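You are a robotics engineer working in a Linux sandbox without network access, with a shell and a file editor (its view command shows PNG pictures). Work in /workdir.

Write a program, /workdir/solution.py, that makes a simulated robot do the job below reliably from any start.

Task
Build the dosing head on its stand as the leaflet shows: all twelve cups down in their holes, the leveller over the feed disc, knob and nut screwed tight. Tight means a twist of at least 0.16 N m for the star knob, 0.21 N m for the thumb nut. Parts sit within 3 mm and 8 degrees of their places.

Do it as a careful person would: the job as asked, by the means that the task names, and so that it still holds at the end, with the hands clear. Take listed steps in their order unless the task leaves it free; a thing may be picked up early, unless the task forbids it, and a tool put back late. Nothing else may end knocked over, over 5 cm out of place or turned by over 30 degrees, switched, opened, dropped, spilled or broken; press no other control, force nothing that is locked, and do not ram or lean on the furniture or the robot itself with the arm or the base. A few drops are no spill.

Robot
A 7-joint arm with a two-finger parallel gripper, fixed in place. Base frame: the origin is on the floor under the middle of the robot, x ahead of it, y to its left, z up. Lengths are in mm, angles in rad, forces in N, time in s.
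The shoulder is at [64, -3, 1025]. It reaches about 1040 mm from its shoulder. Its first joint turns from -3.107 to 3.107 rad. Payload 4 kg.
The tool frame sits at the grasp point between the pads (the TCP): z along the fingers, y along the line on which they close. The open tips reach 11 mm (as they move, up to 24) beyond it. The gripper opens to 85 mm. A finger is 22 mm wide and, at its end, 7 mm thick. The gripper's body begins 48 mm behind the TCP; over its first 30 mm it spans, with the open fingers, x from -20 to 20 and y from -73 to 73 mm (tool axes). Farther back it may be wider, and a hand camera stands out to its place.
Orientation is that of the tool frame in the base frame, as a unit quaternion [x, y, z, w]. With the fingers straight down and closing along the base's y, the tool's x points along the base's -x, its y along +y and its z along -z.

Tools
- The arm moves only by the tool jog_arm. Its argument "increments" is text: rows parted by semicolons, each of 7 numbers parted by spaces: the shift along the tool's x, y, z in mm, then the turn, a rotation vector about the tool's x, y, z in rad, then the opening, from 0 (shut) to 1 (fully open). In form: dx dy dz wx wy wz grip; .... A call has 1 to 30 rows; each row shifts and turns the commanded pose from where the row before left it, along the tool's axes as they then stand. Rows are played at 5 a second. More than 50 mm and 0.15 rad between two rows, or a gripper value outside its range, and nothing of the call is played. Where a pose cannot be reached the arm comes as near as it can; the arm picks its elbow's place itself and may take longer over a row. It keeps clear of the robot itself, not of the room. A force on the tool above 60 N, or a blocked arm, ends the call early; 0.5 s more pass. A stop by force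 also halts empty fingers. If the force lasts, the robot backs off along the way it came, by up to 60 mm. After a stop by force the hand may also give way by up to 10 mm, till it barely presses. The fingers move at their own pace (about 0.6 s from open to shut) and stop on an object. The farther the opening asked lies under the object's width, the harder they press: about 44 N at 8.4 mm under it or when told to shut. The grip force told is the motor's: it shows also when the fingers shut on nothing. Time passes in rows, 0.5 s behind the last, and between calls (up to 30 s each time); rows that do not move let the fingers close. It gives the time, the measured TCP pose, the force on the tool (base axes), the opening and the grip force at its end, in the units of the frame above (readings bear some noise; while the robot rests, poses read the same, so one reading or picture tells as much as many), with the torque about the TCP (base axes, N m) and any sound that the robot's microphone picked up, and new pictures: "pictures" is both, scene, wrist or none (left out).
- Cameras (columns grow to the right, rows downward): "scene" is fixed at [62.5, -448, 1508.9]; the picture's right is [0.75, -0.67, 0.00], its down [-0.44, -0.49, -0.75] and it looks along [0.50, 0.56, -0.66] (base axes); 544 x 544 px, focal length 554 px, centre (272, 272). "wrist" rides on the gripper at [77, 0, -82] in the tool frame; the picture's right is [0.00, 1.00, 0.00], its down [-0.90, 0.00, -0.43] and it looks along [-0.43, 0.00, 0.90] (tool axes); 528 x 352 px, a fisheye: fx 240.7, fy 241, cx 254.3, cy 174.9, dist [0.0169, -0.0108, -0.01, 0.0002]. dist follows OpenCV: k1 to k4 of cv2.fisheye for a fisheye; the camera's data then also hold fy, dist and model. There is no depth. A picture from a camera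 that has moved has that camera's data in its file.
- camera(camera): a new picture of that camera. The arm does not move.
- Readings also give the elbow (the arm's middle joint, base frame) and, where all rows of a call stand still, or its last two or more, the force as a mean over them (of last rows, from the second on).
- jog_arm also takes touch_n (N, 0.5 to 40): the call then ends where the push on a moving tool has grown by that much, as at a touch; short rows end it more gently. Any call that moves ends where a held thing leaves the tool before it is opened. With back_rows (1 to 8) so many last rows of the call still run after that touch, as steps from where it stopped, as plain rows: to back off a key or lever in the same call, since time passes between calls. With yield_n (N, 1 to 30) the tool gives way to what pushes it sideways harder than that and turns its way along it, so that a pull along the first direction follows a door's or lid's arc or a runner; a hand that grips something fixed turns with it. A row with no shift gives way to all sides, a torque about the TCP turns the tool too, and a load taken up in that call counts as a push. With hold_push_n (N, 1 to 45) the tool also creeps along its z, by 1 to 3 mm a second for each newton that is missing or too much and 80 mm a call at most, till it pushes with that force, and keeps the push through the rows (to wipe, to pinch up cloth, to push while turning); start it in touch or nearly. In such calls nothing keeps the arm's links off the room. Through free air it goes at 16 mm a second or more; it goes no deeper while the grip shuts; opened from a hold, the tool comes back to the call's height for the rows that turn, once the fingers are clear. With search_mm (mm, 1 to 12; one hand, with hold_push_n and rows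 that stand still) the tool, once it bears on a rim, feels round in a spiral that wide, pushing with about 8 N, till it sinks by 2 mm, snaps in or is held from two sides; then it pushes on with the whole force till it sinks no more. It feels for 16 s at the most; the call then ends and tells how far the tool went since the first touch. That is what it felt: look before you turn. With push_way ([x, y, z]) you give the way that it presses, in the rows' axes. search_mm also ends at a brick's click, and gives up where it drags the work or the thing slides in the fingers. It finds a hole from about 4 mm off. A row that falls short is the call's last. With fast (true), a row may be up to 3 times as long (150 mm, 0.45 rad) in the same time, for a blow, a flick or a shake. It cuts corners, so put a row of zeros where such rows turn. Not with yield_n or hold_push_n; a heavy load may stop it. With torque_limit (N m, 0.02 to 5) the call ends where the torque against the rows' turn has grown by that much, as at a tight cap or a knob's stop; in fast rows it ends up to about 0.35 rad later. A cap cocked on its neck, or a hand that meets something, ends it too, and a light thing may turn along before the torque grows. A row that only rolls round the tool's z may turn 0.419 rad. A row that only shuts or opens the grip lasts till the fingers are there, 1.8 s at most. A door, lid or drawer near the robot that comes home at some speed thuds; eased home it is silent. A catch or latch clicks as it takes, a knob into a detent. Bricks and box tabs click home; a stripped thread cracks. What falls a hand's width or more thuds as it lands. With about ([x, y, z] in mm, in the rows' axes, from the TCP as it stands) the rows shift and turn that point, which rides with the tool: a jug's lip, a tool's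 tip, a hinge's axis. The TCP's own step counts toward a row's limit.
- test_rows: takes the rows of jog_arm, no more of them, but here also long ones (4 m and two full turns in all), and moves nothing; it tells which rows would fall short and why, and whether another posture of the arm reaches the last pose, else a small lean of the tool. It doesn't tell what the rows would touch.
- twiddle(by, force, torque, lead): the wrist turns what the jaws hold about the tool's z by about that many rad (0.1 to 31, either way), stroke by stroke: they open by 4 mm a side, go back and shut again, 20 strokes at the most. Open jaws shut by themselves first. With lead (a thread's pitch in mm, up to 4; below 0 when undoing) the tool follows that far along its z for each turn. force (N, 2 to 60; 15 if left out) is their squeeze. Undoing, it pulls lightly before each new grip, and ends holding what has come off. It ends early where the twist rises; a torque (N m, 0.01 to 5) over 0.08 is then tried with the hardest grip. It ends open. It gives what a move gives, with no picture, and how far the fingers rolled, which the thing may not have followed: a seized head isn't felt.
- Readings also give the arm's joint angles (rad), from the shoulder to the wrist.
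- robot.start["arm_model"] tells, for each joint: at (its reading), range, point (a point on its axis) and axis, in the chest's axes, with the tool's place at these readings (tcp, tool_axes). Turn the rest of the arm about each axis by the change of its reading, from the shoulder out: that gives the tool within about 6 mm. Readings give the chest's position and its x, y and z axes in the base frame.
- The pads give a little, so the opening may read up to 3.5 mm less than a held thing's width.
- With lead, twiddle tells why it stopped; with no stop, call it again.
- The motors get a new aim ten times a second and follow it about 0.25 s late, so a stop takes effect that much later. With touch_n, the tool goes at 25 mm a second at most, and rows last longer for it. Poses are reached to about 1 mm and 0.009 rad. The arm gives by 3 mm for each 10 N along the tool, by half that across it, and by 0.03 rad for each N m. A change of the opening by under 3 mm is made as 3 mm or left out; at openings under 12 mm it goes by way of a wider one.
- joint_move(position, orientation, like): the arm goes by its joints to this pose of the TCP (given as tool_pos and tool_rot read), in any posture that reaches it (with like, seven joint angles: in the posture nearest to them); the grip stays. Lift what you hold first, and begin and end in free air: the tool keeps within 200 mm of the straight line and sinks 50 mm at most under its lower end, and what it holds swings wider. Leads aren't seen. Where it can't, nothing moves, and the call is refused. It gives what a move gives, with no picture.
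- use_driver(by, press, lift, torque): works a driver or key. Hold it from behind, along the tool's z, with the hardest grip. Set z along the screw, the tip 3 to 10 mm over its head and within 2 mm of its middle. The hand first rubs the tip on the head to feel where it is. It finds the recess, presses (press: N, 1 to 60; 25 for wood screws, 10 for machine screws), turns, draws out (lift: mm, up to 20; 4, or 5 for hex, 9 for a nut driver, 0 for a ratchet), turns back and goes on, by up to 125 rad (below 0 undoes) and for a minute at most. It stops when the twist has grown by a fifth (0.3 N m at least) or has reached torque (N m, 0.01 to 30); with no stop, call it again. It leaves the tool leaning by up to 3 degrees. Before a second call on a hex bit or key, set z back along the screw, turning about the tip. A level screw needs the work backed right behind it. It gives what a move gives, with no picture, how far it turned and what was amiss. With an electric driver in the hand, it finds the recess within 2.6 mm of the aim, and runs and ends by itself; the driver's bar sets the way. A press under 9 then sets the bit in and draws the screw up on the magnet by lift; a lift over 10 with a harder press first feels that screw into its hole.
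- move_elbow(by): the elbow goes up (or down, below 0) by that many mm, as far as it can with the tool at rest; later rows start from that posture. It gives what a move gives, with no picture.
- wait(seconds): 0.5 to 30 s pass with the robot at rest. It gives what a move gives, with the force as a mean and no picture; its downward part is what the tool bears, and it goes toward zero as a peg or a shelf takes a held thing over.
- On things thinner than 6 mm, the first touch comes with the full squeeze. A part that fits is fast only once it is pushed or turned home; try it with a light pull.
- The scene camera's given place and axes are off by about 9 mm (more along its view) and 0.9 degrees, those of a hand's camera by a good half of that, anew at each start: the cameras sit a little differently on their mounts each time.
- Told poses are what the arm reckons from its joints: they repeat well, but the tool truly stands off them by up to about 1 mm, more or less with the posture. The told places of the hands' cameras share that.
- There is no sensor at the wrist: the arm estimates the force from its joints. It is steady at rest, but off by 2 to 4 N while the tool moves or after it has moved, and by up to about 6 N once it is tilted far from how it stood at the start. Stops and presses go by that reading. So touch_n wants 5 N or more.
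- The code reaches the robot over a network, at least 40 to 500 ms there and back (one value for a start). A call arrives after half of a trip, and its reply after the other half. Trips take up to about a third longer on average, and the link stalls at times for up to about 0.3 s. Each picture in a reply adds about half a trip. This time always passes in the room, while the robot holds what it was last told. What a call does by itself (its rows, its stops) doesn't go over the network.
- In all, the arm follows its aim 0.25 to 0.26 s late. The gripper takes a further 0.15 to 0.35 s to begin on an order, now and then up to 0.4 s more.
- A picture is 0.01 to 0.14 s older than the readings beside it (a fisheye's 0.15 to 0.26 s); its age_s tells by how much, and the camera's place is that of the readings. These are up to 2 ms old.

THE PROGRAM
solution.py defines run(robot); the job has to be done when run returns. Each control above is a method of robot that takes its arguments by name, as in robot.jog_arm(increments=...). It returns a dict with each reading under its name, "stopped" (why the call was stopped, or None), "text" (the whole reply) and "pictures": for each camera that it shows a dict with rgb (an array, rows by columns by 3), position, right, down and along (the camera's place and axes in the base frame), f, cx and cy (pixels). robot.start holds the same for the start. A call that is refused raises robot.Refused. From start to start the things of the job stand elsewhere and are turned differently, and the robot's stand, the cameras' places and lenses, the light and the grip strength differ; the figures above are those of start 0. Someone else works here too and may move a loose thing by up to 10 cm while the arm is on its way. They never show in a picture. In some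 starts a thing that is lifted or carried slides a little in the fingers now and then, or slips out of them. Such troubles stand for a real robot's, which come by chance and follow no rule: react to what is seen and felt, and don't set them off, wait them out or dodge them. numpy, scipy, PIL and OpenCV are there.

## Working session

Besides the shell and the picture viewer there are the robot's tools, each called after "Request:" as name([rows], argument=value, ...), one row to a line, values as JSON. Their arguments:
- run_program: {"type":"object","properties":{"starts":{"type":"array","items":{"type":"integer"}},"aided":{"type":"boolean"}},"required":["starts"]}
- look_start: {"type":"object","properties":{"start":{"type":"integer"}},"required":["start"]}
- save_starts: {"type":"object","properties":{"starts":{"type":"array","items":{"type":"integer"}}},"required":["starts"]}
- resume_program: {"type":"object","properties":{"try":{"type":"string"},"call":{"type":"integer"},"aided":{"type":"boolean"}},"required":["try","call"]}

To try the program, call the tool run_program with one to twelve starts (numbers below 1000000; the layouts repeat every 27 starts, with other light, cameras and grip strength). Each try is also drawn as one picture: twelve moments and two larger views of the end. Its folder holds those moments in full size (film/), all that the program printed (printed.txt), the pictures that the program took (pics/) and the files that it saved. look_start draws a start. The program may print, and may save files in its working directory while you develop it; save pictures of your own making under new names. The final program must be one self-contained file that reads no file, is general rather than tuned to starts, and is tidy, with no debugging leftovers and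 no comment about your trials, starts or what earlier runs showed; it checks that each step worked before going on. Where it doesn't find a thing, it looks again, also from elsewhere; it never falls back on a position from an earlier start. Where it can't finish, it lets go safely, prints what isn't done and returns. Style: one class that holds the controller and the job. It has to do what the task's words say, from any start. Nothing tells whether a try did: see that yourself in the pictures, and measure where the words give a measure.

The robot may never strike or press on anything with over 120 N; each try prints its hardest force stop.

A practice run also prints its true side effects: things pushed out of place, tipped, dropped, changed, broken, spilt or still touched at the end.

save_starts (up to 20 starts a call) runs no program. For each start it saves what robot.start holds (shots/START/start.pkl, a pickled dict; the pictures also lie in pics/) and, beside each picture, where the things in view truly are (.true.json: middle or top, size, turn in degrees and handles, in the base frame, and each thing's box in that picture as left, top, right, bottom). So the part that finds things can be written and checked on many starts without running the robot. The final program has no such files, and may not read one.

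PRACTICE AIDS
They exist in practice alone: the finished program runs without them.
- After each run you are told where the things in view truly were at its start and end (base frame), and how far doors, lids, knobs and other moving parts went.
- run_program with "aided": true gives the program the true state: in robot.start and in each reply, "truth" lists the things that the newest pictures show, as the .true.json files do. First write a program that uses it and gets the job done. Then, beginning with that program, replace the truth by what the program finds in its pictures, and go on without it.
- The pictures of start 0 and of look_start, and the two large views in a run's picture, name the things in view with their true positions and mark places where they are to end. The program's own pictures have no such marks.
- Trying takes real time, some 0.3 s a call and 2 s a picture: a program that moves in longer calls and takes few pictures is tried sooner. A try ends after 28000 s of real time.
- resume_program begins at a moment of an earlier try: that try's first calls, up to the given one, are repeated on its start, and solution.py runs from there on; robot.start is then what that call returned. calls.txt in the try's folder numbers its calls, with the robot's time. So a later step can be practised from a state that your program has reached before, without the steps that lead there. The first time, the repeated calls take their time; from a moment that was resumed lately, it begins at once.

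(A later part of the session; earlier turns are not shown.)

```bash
        cups = [t for t in self.built if t.kind is (WIDE_CUP if kind is CUP_DISC else NARROW_CUP)]
        edges = kind.edges[kind.edges[:, 2] >= kind.face]
        for cup in cups:
            inside = np.linalg.inv(disc.pose) @ cup.pose
            top = cup.kind.edges[cup.kind.edges[:, 2] == cup.kind.face]
            edges = edges[np.linalg.norm(edges[:, :2] - inside[:2, 3], axis=1) > cup.kind.radius + 1]
            edges = np.vstack([edges, top + (*inside[:3, 3], 0, 0, 0)])
        if self.held:
            view = without(view, [apply(view.tool @ self.held.pose, 1.05 * body_points(self.held.kind))])
        model = SimpleNamespace(**{**vars(kind), 'edges': edges})
        pose = fit([view], model, disc.pose, [1, 1, 0, 0, 0, 0.03], (4, 2.5, 1.5, 1.5))
        log('disc', pose[:2, 3], np.degrees(yaw_of(pose)), support([view], model, pose))  #DEV
        if support([view], model, pose)[0] > 0.35:
            for thing in cups:
                thing.pose = pose @ np.linalg.inv(disc.pose) @ thing.pose
            disc.pose = pose

    def feel_in(self, step, pose, above):
        """Gets a part that bears on a rim to go in, by small shifts and turns. Returns its pose as it then lies."""
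        stuck = self.tool[2, 3]
        turns = [(0, 0, a) for a in (0.03, -0.03, 0.06, -0.06)] if step.kind in (CUP_DISC, FEED_DISC, LEVELLER) else []
        shifts = [(r * np.cos(a), r * np.sin(a), 0) for r, n in ((1.1, 6), (2.2, 10), (3.3, 14))
                  for a in np.arange(n) * TURN / n]
        if lean_of(self.tool) < 0.06 and step.kind.radius < 70:
            self.follow([], still=3, hold_push_n=9, search_mm=4)
            log('search', (self.tool @ self.held.pose - pose)[:3, 3], self.reply['stopped'])  #DEV
            if self.tool[2, 3] < stuck - 3:
                return upright((*(self.tool @ self.held.pose)[:2, 3], pose[2, 3]), yaw_of(pose))
        self.move([shifted(self.aim, UP * 3)])
        self.check_hold(self.look())
        height = (self.tool @ self.held.pose)[2, 3] - pose[2, 3]
        for x, y, turn in [(0, 0, 0)] + turns + shifts:
            trial = upright(pose[:3, 3] + (x, y, 0), yaw_of(pose) + turn)
            self.move([shifted(self.aim, UP * (self.tool_for(trial, height) - self.aim)[2, 3]), self.tool_for(trial, height)])
            self.follow([self.tool_for(trial, max(height - 8, above))], touch_n=7)
            if self.tool[2, 3] < self.tool_for(trial, max(height - 6, above + 1.5))[2, 3]:
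                log('probe', x, y, turn)  #DEV
                return trial
        raise RuntimeError(f'the {step.kind.name} does not go in')

    def insert(self, step):
        """Carries the held part to its place and lowers it in. Returns its pose when home."""
        ahead = step.entry - step.foot
        for _ in range(3):
            pose, above = self.plan_release(self.homes(step), step.drop)
            self.travel(self.tool_for(pose))
            self.lower(self.tool_for(pose, ahead + 12))
            view = self.look()
            if not self.check_hold(view):
                break
        if step.place not in ('spindle', 'post'):
            self.measure_disc(view, step.place)
            hole = min(self.homes(step), key=lambda home: gap(home, pose))
            pose = upright(hole[:3, 3], yaw_of(pose))
        for height in (6, 3.5):
            self.move([self.tool_for(pose, ahead + height)])
        log('entry', (self.tool @ self.held.pose - pose)[:3, 3], truth_of(self, step.kind, view.tool @ self.held.pose, view))  #DEV
        threaded = step.kind in (KNOB, NUT)
        slack = ahead - 4 if threaded else above + 2.5
        for _ in range(3):
            left = self.lower(self.tool_for(pose, above)) + above
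            if left > slack and left < ahead - 3:
                left = self.lower(self.tool_for(pose, above), touch=13) + above
            log('lowered', round(left, 1), round(above, 1))  #DEV
            if left < slack:
                return pose
            pose = self.feel_in(step, pose, above)
        raise RuntimeError(f'the {step.kind.name} does not go home')

    def tighten(self):
        """Screws the held part down until the twist rises, and once more to be sure."""
        kind, self.held = self.held.kind, None
        stops = 0
        for _ in range(10):
            self.take(self.robot.twiddle(by=25, force=15, torque=self.TWIST, lead=self.THREAD_PITCH))
            self.opening = min(self.reply['grip_width'], FULL_OPENING)
            stops = stops + 1 if 'twist' in (self.reply['stopped'] or '') else 0
            log('twiddle', self.reply['tool_pos'], self.reply.get('fingers rolled'), self.reply['stopped'])  #DEV
            if stops == 2:
                return
        raise RuntimeError(f'the {kind.name} does not come tight')

    def standing_proud(self, view, thing):
        """How far a fitted part is above its place, going by its top face; None if it does not show."""
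        kind = thing.kind
        model = SimpleNamespace(**{**vars(kind), 'edges': kind.edges[kind.edges[:, 2] >= kind.face], 'walls': []})
        moves = grid((-1, 0, 1), (-1, 0, 1), np.arange(-6, 30.1), np.arange(0, kind.period, 0.1) if kind is KNOB else [0])
        poses = [shifted(thing.pose @ upright((0, 0, 0), move[3]), move[:3]) for move in moves]
        scores = support([view], model, poses) - 0.03 * abs(moves[:, :2]).sum(1)
        best = scores.argmax()
        log('proud', kind.name, moves[best], scores[best], scores[abs(moves[:, 2]) < 2].max())  #DEV
        if scores[best] < 0.3:
            return None
        return 0.0 if scores[abs(moves[:, 2]) < 2.5].max() > scores[best] - 0.08 else moves[best, 2]

    def install(self, step):
        if not self.held:
            self.acquire(step)
        thing = make_thing(step.kind, self.insert(step))
        if step.kind in (KNOB, NUT):
            self.tighten()
        else:
            self.let_go()
        self.built.append(thing)
        self.steps.pop(0)
        self.rise()
        view = self.look()
        self.standing_proud(view, thing)
        if step.kind in (CUP_DISC, FEED_DISC):
            self.measure_disc(view, step.kind)
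        if step.kind is SLEEVE:
            model = SimpleNamespace(**{**vars(SLEEVE), 'edges': SLEEVE.edges[SLEEVE.edges[:, 2] > 0]})
            pose = fit([view], model, thing.pose, on_bench(SLEEVE, 1.0))
            log('sleeve', thing.pose[:2, 3], pose[:2, 3])  #DEV
            thing.pose = pose

    def work(self):
        try:
            self.survey()
            setbacks = 0
            while self.steps:
                left = len(self.steps)
                log('STEP', self.steps[0].kind.name, self.reply['clock'])  #DEV
                try:
                    self.install(self.steps[0])
                except RuntimeError as setback:
                    print(f'Setback: {setback}.')
                    log('SETBACK', setback)  #DEV
                    setbacks = setbacks + 1 if len(self.steps) == left else 0
                    if setbacks > 2:
                        raise
                else:
                    setbacks = 0
            print('The dosing head is built.')
        except (RuntimeError, self.robot.Refused) as trouble:
            print(f'Stopped: {trouble}. Not done: {", ".join(step.kind.name for step in self.steps)}.')


def run(robot):
    DosingHeadJob(robot).work()
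E
cat > dev/hook.py <<'E'


# ================= development hook (not part of the final program)
import pickle as _pk, time as _tm
np.set_printoptions(suppress=True, precision=2, linewidth=250)
_LOG = []
def log(*a):
    with open('log.txt', 'a') as f: print(*a, file=f)
def truth_of(job, kind, pose, view=None):
    c = apply(pose, UP * kind.height / 2 + ((-27, 0, 0) if kind is LEVELLER else (0, 0, 0)))
    T = [t for t in getattr(job.robot, 'truth', []) if kind.name in t['name']]
    if not T: return ''
    t = min(T, key=lambda t: np.linalg.norm(np.array(t['centre']) - c))
    return 'true-believed %s tilt %s' % ((np.array(t['centre']) - c).round(1), t.get('tilt'))
class _Spy:
    def __init__(s, r): s._r = r; s.start = r.start; s.Refused = r.Refused; s.n = 0; s.pics = 0; s.truth = []
    def __getattr__(s, name):
        f = getattr(s._r, name)
        def call(**k):
            r = f(**k); s.n += 1
            d = {a: b for a, b in r.items() if a not in ('pictures', 'text')}
            if r.get('pictures'):
                s.pics += 1; s.truth = r.get('truth', [])
                d['pictures'] = {c: {a: b for a, b in p.items() if a != 'rgb'} for c, p in r['pictures'].items()}; d['pic'] = s.pics
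                log('  [pic %d call %d]' % (s.pics, s.n))
            d['args'] = k; d['call'] = s.n; d['name'] = name
            with open('replies.pkl', 'ab') as g: _pk.dump(d, g)
            extra = [l for l in r['text'].split('\n') if l.split(':')[0] not in ('clock', 'tool_pos', 'tool_rot', 'ft_force', 'torque', 'grip_width', 'grasp_force', 'joint angles', 'elbow', 'chest position', 'chest axes', 'mean force', "joints allow a turn about the tool's z of", 'fingers rolled', 'strokes') and 'changed by as much' not in l and 'twist at' not in l]
            if extra: log('  ! call', s.n, r.get('clock'), r.get('tool_pos'), r.get('grip_width'), extra)
            return r
        return call
def run(robot):
    t = _tm.process_time(); job = DosingHeadJob(_Spy(robot)); job.work(); log('END cpu', round(_tm.process_time() - t), 'left', len(job.steps))
E
cat > dev/build.sh <<'E'
#!/bin/bash
cd /workdir
if [ "$1" = final ]; then cat src/*.py | grep -v '#DEV' > solution.py; else cat src/*.py dev/hook.py > solution.py; fi
python3 -m py_compile solution.py && wc -l solution.py
E
chmod +x dev/build.sh
cat >> dev/lib.py <<'E'
np.set_printoptions(suppress=True,precision=2,linewidth=220)
def log(*a): print(*a)
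def truth_of(*a): return ''
def replies(d):
    L=[]; f=open(d+'/replies.pkl','rb')
    while True:
        try: L.append(pickle.load(f))
        except EOFError: return L
def P(d,n,mount=np.eye(4),L=None):
    r=[r for r in (L or replies(d)) if r.get('pic')==n][0]
    r['pictures']['wrist']['rgb']=cv2.imread(f'{d}/pics/{n:03d}_wrist.png')[:,:,::-1].copy(); v=make_view(r,mount); v.reply=r; v.name=str(n); return v
E
ls runs/008_start0/pics | head -5
cat > /tmp/a.py <<'E'
import sys; sys.path.insert(0,'dev')
from lib import *
cal=pickle.load(open('dev/cal007.pkl','rb')); st=pickle.load(open('shots/0/start.pkl','rb'))
for s in (0,3,4,7):
    p,m=cal[s]; vs=[V(f,m) for f in sorted(glob.glob(f'runs/007_start{s}/v*.pkl'))+sorted(glob.glob(f'runs/007_start{s}/s0[0-3].pkl'))]
    j=DosingHeadJob(SimpleNamespace(start=st)); j.stand=make_thing(STAND,p); j.bench=p[2,3]; b=j.bearing(p[:3,3]); t=time.time()
    behind=p[:2,3]+170*unit(b)[:2]; f=candidates(vs,LEAFLET_FOOT,behind-200,behind+200,740,3,3.0,(b-1,b+1)); print([(round(a,2),q[:2,3].round(),np.degrees(yaw_of(q)).round()) for a,q in f],time.time()-t); j.leaflet=f[0][1]
    log=lambda *a:None
    import lib; lib.log=log
    t=time.time(); j.update_map(vs,j.shoulder+(480,150,0),700,2.0); print(len(j.loose),[round(x.score,2) for x in j.loose],time.time()-t)
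    j.work_area=cv2.convexHull(np.array([t.pose[:2,3] for t in j.loose+[j.stand]],np.float32))
    out=[]; t=time.time()
    for step in STEPS:
        th=j.find(step.kind); plan=j.plan_grasp(th,j.homes(step),step.drop,step.plumb); tag=''
        if not plan:
            sp=j.free_spots(th); plan=j.plan_grasp(th,sp,any_yaw=True); tag='F%.1f'%lean_of(plan.hand); th.pose=sp[0]; plan=j.plan_grasp(th,j.homes(step),step.drop,step.plumb)
        j.loose=[x for x in j.loose if x is not th]; j.held=SimpleNamespace(kind=th.kind,grip=plan.grip,pose=np.linalg.inv(plan.hand))
        pose,ab=j.plan_release(j.homes(step),step.drop); out.append('%s r%d %s l%.1f d%.0f'%(step.kind.name[:4],gap(th.pose,frame(j.shoulder)),tag,lean_of(plan.hand),ab)); j.held=None; j.built.append(make_thing(th.kind,pose))
    print(' | '.join(out),time.time()-t)
E
python3 /tmp/a.py
```

```text
000_scene.json
000_scene.png
000_wrist.json
000_wrist.png
005_wrist.json
[(0.79, array([832., 104.]), np.float64(8.0)), (0.36, array([928., 107.]), np.float64(7.0)), (0.35, array([931.,  74.]), np.float64(7.0))] 0.992990255355835
20 [1.75, 1.72, 0.92, 0.91, 0.91, 0.89, 0.89, 0.87, 0.82, 0.81, 0.8, 0.8, 0.79, 0.79, 0.77, 0.74, 0.69, 0.65, 0.63, 0.55] 12.344415426254272
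thru r409  l0.5 d0 | cup  r735  l0.2 d0 | wide r806  l0.5 d10 | wide r771  l0.3 d9 | wide r625  l0.0 d6 | wide r541  l0.0 d6 | wide r461  l0.0 d11 | wide r398  l0.0 d11 | dose r599  l0.0 d0 | feed r616  l0.0 d0 | narr r759  l0.3 d10 | narr r592  l0.0 d14 | narr r572  l0.0 d14 | narr r566  l0.0 d14 | narr r489  l0.0 d14 | narr r386  l0.0 d14 | star r518  l0.0 d0 | post r516  l0.0 d0 | leve r471  l0.0 d0 | thum r377  l0.0 d0 4.931812524795532
[(0.77, array([776., 316.]), np.float64(48.0)), (0.31, array([401.,  70.]), np.float64(44.0)), (0.28, array([473.,  -2.]), np.float64(46.0))] 1.1605055332183838
20 [1.77, 1.75, 0.91, 0.89, 0.89, 0.89, 0.88, 0.86, 0.86, 0.82, 0.77, 0.77, 0.77, 0.77, 0.73, 0.73, 0.71, 0.7, 0.65, 0.62] 12.722646713256836
thru r402  l0.5 d0 | cup  r560  l0.0 d0 | wide r611  l0.0 d6 | wide r492  l0.0 d6 | wide r451  l0.0 d6 | wide r428  l0.0 d6 | wide r413  l0.0 d11 | wide r316  l0.0 d11 | dose r463  l0.0 d0 | feed r733  l0.2 d0 | narr r867  l0.6 d11 | narr r757  l0.3 d10 | narr r678  l0.0 d14 | narr r627  l0.0 d14 | narr r596  l0.0 d14 | narr r571  l0.0 d14 | star r340  l0.0 d0 | post r545  l0.0 d0 | leve r490 F0.3 l0.0 d0 | thum r538  l0.0 d0 5.030656099319458
[(0.69, array([838., 157.]), np.float64(-8.0)), (0.36, array([ 850., -131.]), np.float64(-46.0)), (0.32, array([ 808., -107.]), np.float64(-5.0))] 1.1807048320770264
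20 [1.74, 1.74, 0.91, 0.88, 0.85, 0.82, 0.82, 0.8, 0.79, 0.79, 0.79, 0.74, 0.74, 0.73, 0.72, 0.72, 0.71, 0.67, 0.63, 0.6] 12.729382753372192
thru r585  l0.5 d0 | cup  r692  l0.0 d0 | wide r794  l0.4 d9 | wide r775  l0.4 d9 | wide r704  l0.1 d7 | wide r575  l0.0 d6 | wide r545  l0.0 d11 | wide r483  l0.0 d11 | dose r509  l0.0 d0 | feed r633  l0.0 d0 | narr r773  l0.4 d10 | narr r543  l0.0 d14 | narr r496  l0.0 d14 | narr r479  l0.0 d14 | narr r454  l0.0 d14 | narr r393  l0.0 d14 | star r384  l0.0 d0 | post r385  l0.0 d0 | leve r673  l0.0 d0 | thum r533  l0.0 d0 5.282705545425415
[(0.83, array([860.,  78.]), np.float64(-1.0)), (0.37, array([959.,  93.]), np.float64(-8.0)), (0.33, array([959.,  42.]), np.float64(-0.0))] 1.1870651245117188
20 [1.77, 1.74, 0.93, 0.92, 0.92, 0.91, 0.91, 0.91, 0.82, 0.82, 0.81, 0.8, 0.78, 0.77, 0.73, 0.71, 0.68, 0.67, 0.65, 0.57] 12.971245050430298
thru r645  l0.5 d0 | cup  r732  l0.2 d0 | wide r699  l0.1 d7 | wide r629  l0.0 d6 | wide r567  l0.0 d6 | wide r475  l0.0 d6 | wide r460  l0.0 d11 | wide r417  l0.0 d11 | dose r490  l0.0 d0 | feed r660  l0.0 d0 | narr r613  l0.0 d14 | narr r522  l0.0 d14 | narr r491  l0.0 d14 | narr r456  l0.0 d14 | narr r445  l0.0 d14 | narr r347  l0.0 d14 | star r372  l0.0 d0 | post r410  l0.0 d0 | leve r535 F0.4 l0.0 d0 | thum r535 F0.2 l0.0 d0 5.8076231479644775
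```

```bash
cd /workdir && ls && wc -l src/*.py dev/* && cat src/a_head.py src/b_shapes.py src/c_hand.py
```

```text
dev
pics
runs
shots
solution.py
src
start0
v
    62 src/a_head.py
   161 src/b_shapes.py
    79 src/c_hand.py
   249 src/d_vision.py
   654 src/e_job.py
    71 dev/base.py
    16 dev/base3.py
     4 dev/build.sh
     3 dev/cal007.pkl
    79 dev/cam.py
    35 dev/e1.py
    29 dev/e2.py
    19 dev/e3.py
    23 dev/e4.py
   204 dev/found007.pkl
    20 dev/g1.py
    33 dev/hook.py
    26 dev/lib.py
     7 dev/m1.py
    22 dev/m2.py
    16 dev/m3.py
    10 dev/m4.py
    26 dev/m5.py
    10 dev/m6.py
    10 dev/m7.py
    12 dev/mont.py
     0 dev/par0.json
     0 dev/par0b.json
  1880 total
"""Builds the dosing head on its stand, in the order of the leaflet.

Lengths are in mm and angles in rad. A pose is a 4 x 4 matrix in the base frame; a part's own frame
lies in the middle of its underside, z along its axis. The hand's attitude is given by a heading (the
side on which its camera stands) and a lean (how far the fingers point towards that side).
"""
import itertools
from types import SimpleNamespace

import cv2
import numpy as np
from scipy.spatial.transform import Rotation

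TURN = 2 * np.pi
SIXTHS = np.arange(6) * TURN / 6
UP = np.array([0.0, 0.0, 1.0])
BENCH_HEIGHT = 740.0    # nominal; refined when the stand is measured
HOLE_PITCH = 52.0       # from a disc's middle to its holes
POST_OFFSET = 97.0      # from the spindle to the side post


# ---------------------------------------------------------------- geometry

def wrap(angle, period=TURN):
    return (angle + period / 2) % period - period / 2


def unit(angle):
    return np.stack([np.cos(angle), np.sin(angle), np.zeros_like(angle, float)], -1)


def frame(position=(0, 0, 0), turn=(0, 0, 0)):
    pose = np.eye(4)
    pose[:3, :3] = Rotation.from_rotvec(np.array(turn, float)).as_matrix()
    pose[:3, 3] = position
    return pose


def upright(position, yaw=0.0):
    return frame(position, UP * yaw)


def shifted(pose, shift):
    return frame(shift) @ pose


def apply(pose, points):
    return points @ pose[:3, :3].T + pose[:3, 3]


def yaw_of(pose):
    return np.arctan2(pose[1, 0], pose[0, 0])


def gap(a, b):
    """Level distance between two poses."""
    return np.hypot(*(a[:2, 3] - b[:2, 3]))


def grid(*axes):
    return np.array(list(itertools.product(*axes)), float)


# ---------------------------------------------------------------- the things of the job

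def loop(points):
    """A closed curve as rows of point and tangent."""
    tangents = np.roll(points, -1, 0) - np.roll(points, 1, 0)
    return np.hstack([points, tangents / np.linalg.norm(tangents, axis=1, keepdims=True)])


def circle(radius, z, centre=(0, 0, 0)):
    count = int(np.clip(2.2 * radius, 10, 72))
    return loop(radius * unit(np.arange(count) * TURN / count) + centre + UP * z)


def line(a, b, step=4.0):
    a, b = np.array(a, float), np.array(b, float)
    length = np.linalg.norm(b - a)
    count = max(2, int(length / step))
    points = a + (b - a) * (np.arange(count)[:, None] + 0.5) / count
    return np.hstack([points, np.tile((b - a) / length, (count, 1))])


def polygon(corners, z, step):
    corners = [(x, y, z) for x, y in corners]
    return np.vstack([line(a, b, step) for a, b in zip(corners, corners[1:] + corners[:1])])


def holes(radius, z):
    return np.vstack([circle(radius, z, HOLE_PITCH * unit(a)) for a in SIXTHS + TURN / 12])


def star(z):
    angles = np.arange(60) * TURN / 60
    return loop((18.7 + 2.7 * np.cos(6 * angles))[:, None] * unit(angles) + UP * z)


def make_kind(name, colour, face, patch, walls, edges, period=0.0, bulk=None, grips=()):
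    """One sort of thing.

    colour: log(red / green), log(blue / green), their spread, and the range of its brightness
        relative to the picture's
    face: height of the top face by which it is sought; patch: points of that face
    walls: its round bodies as (x, radius, foot, top)
    edges: its other edges; period: the turn after which it looks the same (0: it is round)
    bulk: the room that it takes, as (x, inner radius, outer radius, top)
    grips: the ways to hold it
    """
    rims = [circle(r, z, (x, 0, 0)) for x, r, *ends in walls for z in ends]
    bulk = [(x, 0, r, top) for x, r, _, top in walls] if bulk is None else bulk
    return SimpleNamespace(name=name, colour=colour, face=face, patch=np.vstack(patch)[:, :3], walls=walls,
                           edges=np.vstack(rims + edges), period=period, bulk=bulk, grips=grips,
                           height=max(b[3] for b in bulk), radius=max(abs(b[0]) + b[2] for b in bulk))


def make_grip(width, tips, floor=0.0, x=0.0, headings=None):
    """The fingers close to width at x, their tips at the height tips and clear of the height floor."""
    return SimpleNamespace(width=width, tips=tips, floor=floor, x=x, headings=headings)


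def ring_kind(name, colour, bore, walls, tips):
    _, radius, _, height = walls[0]
    return make_kind(name, colour, height, [circle((radius + bore) / 2, height)], walls, [circle(bore, height)],
                     grips=[make_grip(2 * radius, tips)])


PLATE = [(115, 80), (-85, 80), (-85, -80), (115, -80)]
BASE_DISC = make_kind('base disc', (-0.02, 0.03, 0.15, 0.3, 0.8), 18, [circle(r, 18) for r in (35, 50, 68)],
                      [(0, 76, 10, 18)], [])
STAND = make_kind(
    'stand', BASE_DISC.colour, 18, [BASE_DISC.patch], BASE_DISC.walls,
    [polygon(PLATE, 10, 9.0)] + [circle(4.5, 13, (x - 10 * np.sign(x), y - 10 * np.sign(y), 0)) for x, y in PLATE],
    bulk=[(0, 0, 76, 18), (0, 0, 9.6, 96), (0, 0, 4, 114), (POST_OFFSET, 0, 9, 58), (POST_OFFSET, 0, 7, 106),
          (POST_OFFSET, 0, 4, 122)])
BUSH = ring_kind('thrust bush', (0.3, -0.55, 0.25, 0.3, 3.0), 10.1, [(0, 16, 0, 16)], 4)
SPACER = ring_kind('dose spacer', (0.9, -0.05, 0.4, 0.3, 3.0), 10.1, [(0, 16, 0, 12)], 3)
SLEEVE = ring_kind('post sleeve', (0.08, -0.8, 0.35, 0.5, 3.0), 7.4, [(0, 11, 0, 26)], 11)
NUT = ring_kind('thumb nut', (0.16, -0.9, 0.3, 0.3, 3.0), 4, [(0, 15, 6, 16)], 5)
WIDE_CUP = ring_kind('wide cup', (-0.06, -0.02, 0.16, 0.4, 3.0), 14.3, [(0, 19, 23, 28), (0, 16, 0, 23)], 17)
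NARROW_CUP = ring_kind('narrow cup', (0.0, -0.02, 0.13, 1.15, 3.0), 10.6, [(0, 16, 42, 47), (0, 12.3, 0, 42)], 35)
CUP_DISC = make_kind(
    'cup disc', (-0.42, 0.36, 0.28, 0.3, 3.0), 8, [circle(27, 8), circle(71, 8)], [(0, 75, 0, 8), (0, 16, 8, 26)],
    [holes(16.6, 8)], TURN / 6, grips=[make_grip(32, 12, floor=8)])
FEED_DISC = make_kind(
    'feed disc', (-0.03, 0.0, 0.14, 0.85, 3.0), 6, [circle(27, 6), circle(68, 6)], [(0, 16, 6, 24)],
    [holes(12.9, 6), circle(76, 12)], TURN / 6, bulk=[(0, 0, 75, 6), (0, 72, 76, 12), (0, 0, 16, 24)],
    grips=[make_grip(32, 10, floor=6)])
KNOB = make_kind(
    'star knob', (-0.02, 0.0, 0.16, 0.05, 0.75), 22, [circle(8, 22), circle(14, 22)], [],
    [star(22), circle(3.9, 22), circle(3.9, 22)], TURN / 6, bulk=[(0, 0, 22, 22)], grips=[make_grip(44, 8)])
LEVELLER = make_kind(
    'leveller', (-0.7, -0.46, 0.28, 0.3, 3.0), 20, [line((-62, 0, 20), (-8, 0, 20))], [],
    [circle(11, 20)[circle(11, 20)[:, 0] > -6], polygon([(5.2, 5.2), (-5.2, 5.2), (-5.2, -5.2), (5.2, -5.2)], 20, 2.0),
     line((-10, 7.7, 20), (-65, 7.7, 20)), line((-10, -7.7, 20), (-65, -7.7, 20)), line((-65, -7, 20), (-65, 7, 20))],
    TURN, bulk=[(0, 0, 11, 20)] + [(x, 0, 8, 20) for x in range(-58, -10, 6)],
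    grips=[make_grip(16, 8, x=-24, headings=(0, np.pi)), make_grip(76, 8, x=-27, headings=(np.pi / 2, -np.pi / 2))])
LEAFLET_WIDTH, LEAFLET_DEPTH, LEAFLET_HEIGHT = 430.0, 165.0, 260.0
LEAFLET_FOOT = make_kind(
    'leaflet', (0.0, -0.04, 0.12, 1.1, 3.0), 0, [line((x, -205, 0), (x, 205, 0)) for x in (4, 8, 14)], [],
    [line((0, -210, 0), (0, 210, 0))], TURN, bulk=[(0, 0, 210, 0)])
COUNTS = [(CUP_DISC, 1), (FEED_DISC, 1), (LEVELLER, 1), (SPACER, 1), (KNOB, 1), (SLEEVE, 1), (BUSH, 1), (NUT, 1),
          (NARROW_CUP, 6), (WIDE_CUP, 6)]


def make_step(kind, place, foot, entry, drop=0.0, plumb=False):
    """Where a part goes: on the spindle, on the post, or into the holes of a disc.

    foot, entry: height of its underside over the bench when it is home, and when it first meets the work
    drop: how far above home it may be let go, to slide down by itself; plumb: it needs an upright hand
    """
    return SimpleNamespace(kind=kind, place=place, foot=foot, entry=entry, drop=drop, plumb=plumb)


STEPS = ([make_step(BUSH, 'spindle', 18, 114, drop=12), make_step(CUP_DISC, 'spindle', 34, 114, drop=3)]
         + [make_step(WIDE_CUP, CUP_DISC, 19, 42, drop=13)] * 6
         + [make_step(SPACER, 'spindle', 60, 114, drop=8), make_step(FEED_DISC, 'spindle', 72, 114)]
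         + [make_step(NARROW_CUP, FEED_DISC, 36, 78, drop=14)] * 6
         + [make_step(KNOB, 'spindle', 96, 114, plumb=True), make_step(SLEEVE, 'post', 58, 122),
            make_step(LEVELLER, 'post', 84, 122, plumb=True), make_step(NUT, 'post', 104, 122, plumb=True)])


def make_thing(kind, pose):
    return SimpleNamespace(kind=kind, pose=pose)


def columns_of(thing):
    """The room that a thing takes, as upright columns (x, y, inner radius, outer radius, top)."""
    return [(*apply(thing.pose, np.array([x, 0, 0.0]))[:2], inner, outer, thing.pose[2, 3] + top)
            for x, inner, outer, top in thing.kind.bulk]


def body_points(kind):
    return np.vstack([circle(outer, z, (x, 0, 0))[:, :3] for x, _, outer, top in kind.bulk for z in (0, top)])


def hidden(points, eye, walls):
    """Which points a thing's own round bodies hide from the eye (all in the thing's frame)."""
    ray = eye - points
    rise = np.where(abs(ray[:, 2]) < 1e-6, 1e-6, ray[:, 2])
    blocked = np.zeros(len(points), bool)
    for x, radius, foot, top in walls:
        near, far = np.sort([(foot + 0.2 - points[:, 2]) / rise, (top - 0.2 - points[:, 2]) / rise], axis=0)
        start = points[:, :2] - (x, 0)
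        closest = -(start * ray[:, :2]).sum(1) / ((ray[:, :2] ** 2).sum(1) + 1e-9)
        closest = np.clip(closest, np.maximum(near, 0), np.maximum(far, 0))
        blocked |= (far > 0) & (np.linalg.norm(start + closest[:, None] * ray[:, :2], axis=1) < radius - 0.02)
    return blocked


def outline(kind, pose, eye):
    """The edges of a thing that show from the eye, in the thing's frame."""
    eye = apply(np.linalg.inv(pose), eye)
    edges = [kind.edges]
    for x, radius, foot, top in kind.walls:
        distance = np.hypot(eye[0] - x, eye[1])
        if distance > 1.5 * radius and top - foot > 10:
            for side in (-1, 1):
                at = (x, 0, 0) + radius * unit(np.arctan2(eye[1], eye[0] - x) + side * np.arccos(radius / distance))
                edges.append(line(at + UP * foot, at + UP * top, 3.0))
    edges = np.vstack(edges)
    return edges[~hidden(edges[:, :3], eye, kind.walls)]


# ---------------------------------------------------------------- hand and arm

FULL_OPENING = 85.0
UPPER_ARM, FOREARM, HAND_LENGTH = 420.8, 314.4, 309.5


def fingertip(opening):
    """How far the fingertips reach beyond the TCP."""
    return 24 - 57 + np.sqrt(57 ** 2 - (opening / 2 - 6) ** 2)


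def hand_blocks(opening):
    """The hand in the tool frame, each block as two rectangles (x from, x to, y from, y to, z)."""
    y, z = opening / 2, fingertip(opening)
    finger = [((-11, 11, y, y + 7.5, z), (-11, 11, y, y + 7.5, z - 38)),
              ((-11, 11, y + 7, y + 12, z - 6), (-11, 11, y + 7, y + 15, z - 30)),
              ((-14, 14, y + 7, y + 16, z - 30), (-14, 14, y + 7, y + 29, z - 41)),
              ((-14, 14, y + 14, y + 29, z - 41), (-14, 14, 54, 73, -74)),
              ((-20, 20, y, y + 14, z - 37), (-20, 20, 6, 24, -81))]
    mirrored = [tuple((a, b, -d, -c, e) for a, b, c, d, e in block) for block in finger]
    return finger + mirrored + [((-20, 20, -22, 22, -48), (-24, 24, -44, 44, -82)),
                                ((-38, 38, -44, 44, -84), (-40, 40, -40, 40, -135)),
                                ((-52, -28, -18, 18, -84), (-52, -28, -18, 18, -120)),
                                ((62, 102, -24, 24, -76), (66, 102, -24, 24, -115)),
                                ((-46, 86, -48, 48, -135), (-46, 86, -48, 48, -165)),
                                ((-46, 46, -46, 46, -165), (-46, 46, -46, 46, -340))]


def block_surface(block, step):
    low, high = np.array(block, float)
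    size = np.maximum(low[[1, 3]] - low[[0, 2]], high[[1, 3]] - high[[0, 2]]).tolist() + [abs(high - low)[2:].max()]
    share = grid(*[np.linspace(0, 1, int(np.ceil(s / step)) + 1) for s in size])
    share = share[((share == 0) | (share == 1)).any(1)]
    x0, x1, y0, y1, z = (low + share[:, 2:] * (high - low)).T
    return np.stack([x0 + share[:, 0] * (x1 - x0), y0 + share[:, 1] * (y1 - y0), z], 1)


def hand_cloud(opening):
    return np.vstack([block_surface(b, 5.5 if b[0][4] > -60 else 13.0) for b in hand_blocks(opening)])


def attitude(heading, lean):
    return upright((0, 0, 0), heading) @ frame(turn=(0, -lean, 0)) @ np.diag([1.0, -1.0, -1.0, 1.0])


def heading_of(tools):
    return np.arctan2(tools[..., 0, 1], -tools[..., 1, 1])


def lean_of(tool):
    return np.arccos(np.clip(-tool[2, 2], -1, 1))


def wrist_of(tools):
    return tools[..., :3, 3] - HAND_LENGTH * tools[..., :3, 2]


def grasp(grip, heading, lean):
    """The tool's pose in the frame of the part that it holds. A leaning hand grips near its pads' low corner."""
    aside = min(10 * np.sin(lean), 6)
    tips = max(grip.tips, grip.floor + 2 + (11 - aside) * np.sin(lean))
    return frame((grip.x, 0, tips)) @ attitude(heading, lean) @ frame((aside, 0, -fingertip(grip.width)))


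def strain(shoulder, tools):
    """How awkward tool poses are for the arm with its elbow up: 0 when easy, 100 or more when unfit."""
    wrist, fingers = wrist_of(tools) - shoulder, tools[..., :3, 2]
    reach, bearing = np.linalg.norm(wrist, axis=-1), np.arctan2(wrist[..., 1], wrist[..., 0])
    slope = np.arcsin(wrist[..., 2] / reach) - np.arccos(
        np.clip((FOREARM ** 2 + reach ** 2 - UPPER_ARM ** 2) / (2 * FOREARM * reach), -1, 1))
    outward, aside = (fingers * unit(bearing)).sum(-1), (fingers * unit(bearing + np.pi / 2)).sum(-1)
    straight = outward * np.cos(slope) + fingers[..., 2] * np.sin(slope)
    bend = outward * np.sin(slope) - fingers[..., 2] * np.cos(slope) + 0.5 * abs(aside)
    roll = abs(wrap(heading_of(tools) - bearing))
    unfit = (reach > 727) | (reach < 258) | (straight < -0.35) | (bend < 0.12) | (roll > 2.6)
    return (100.0 * unfit + (np.maximum(0, 0.5 - bend) / 0.15) ** 2 + (np.maximum(0, reach - 690) / 22) ** 2
            + 0.2 * roll ** 2)
```

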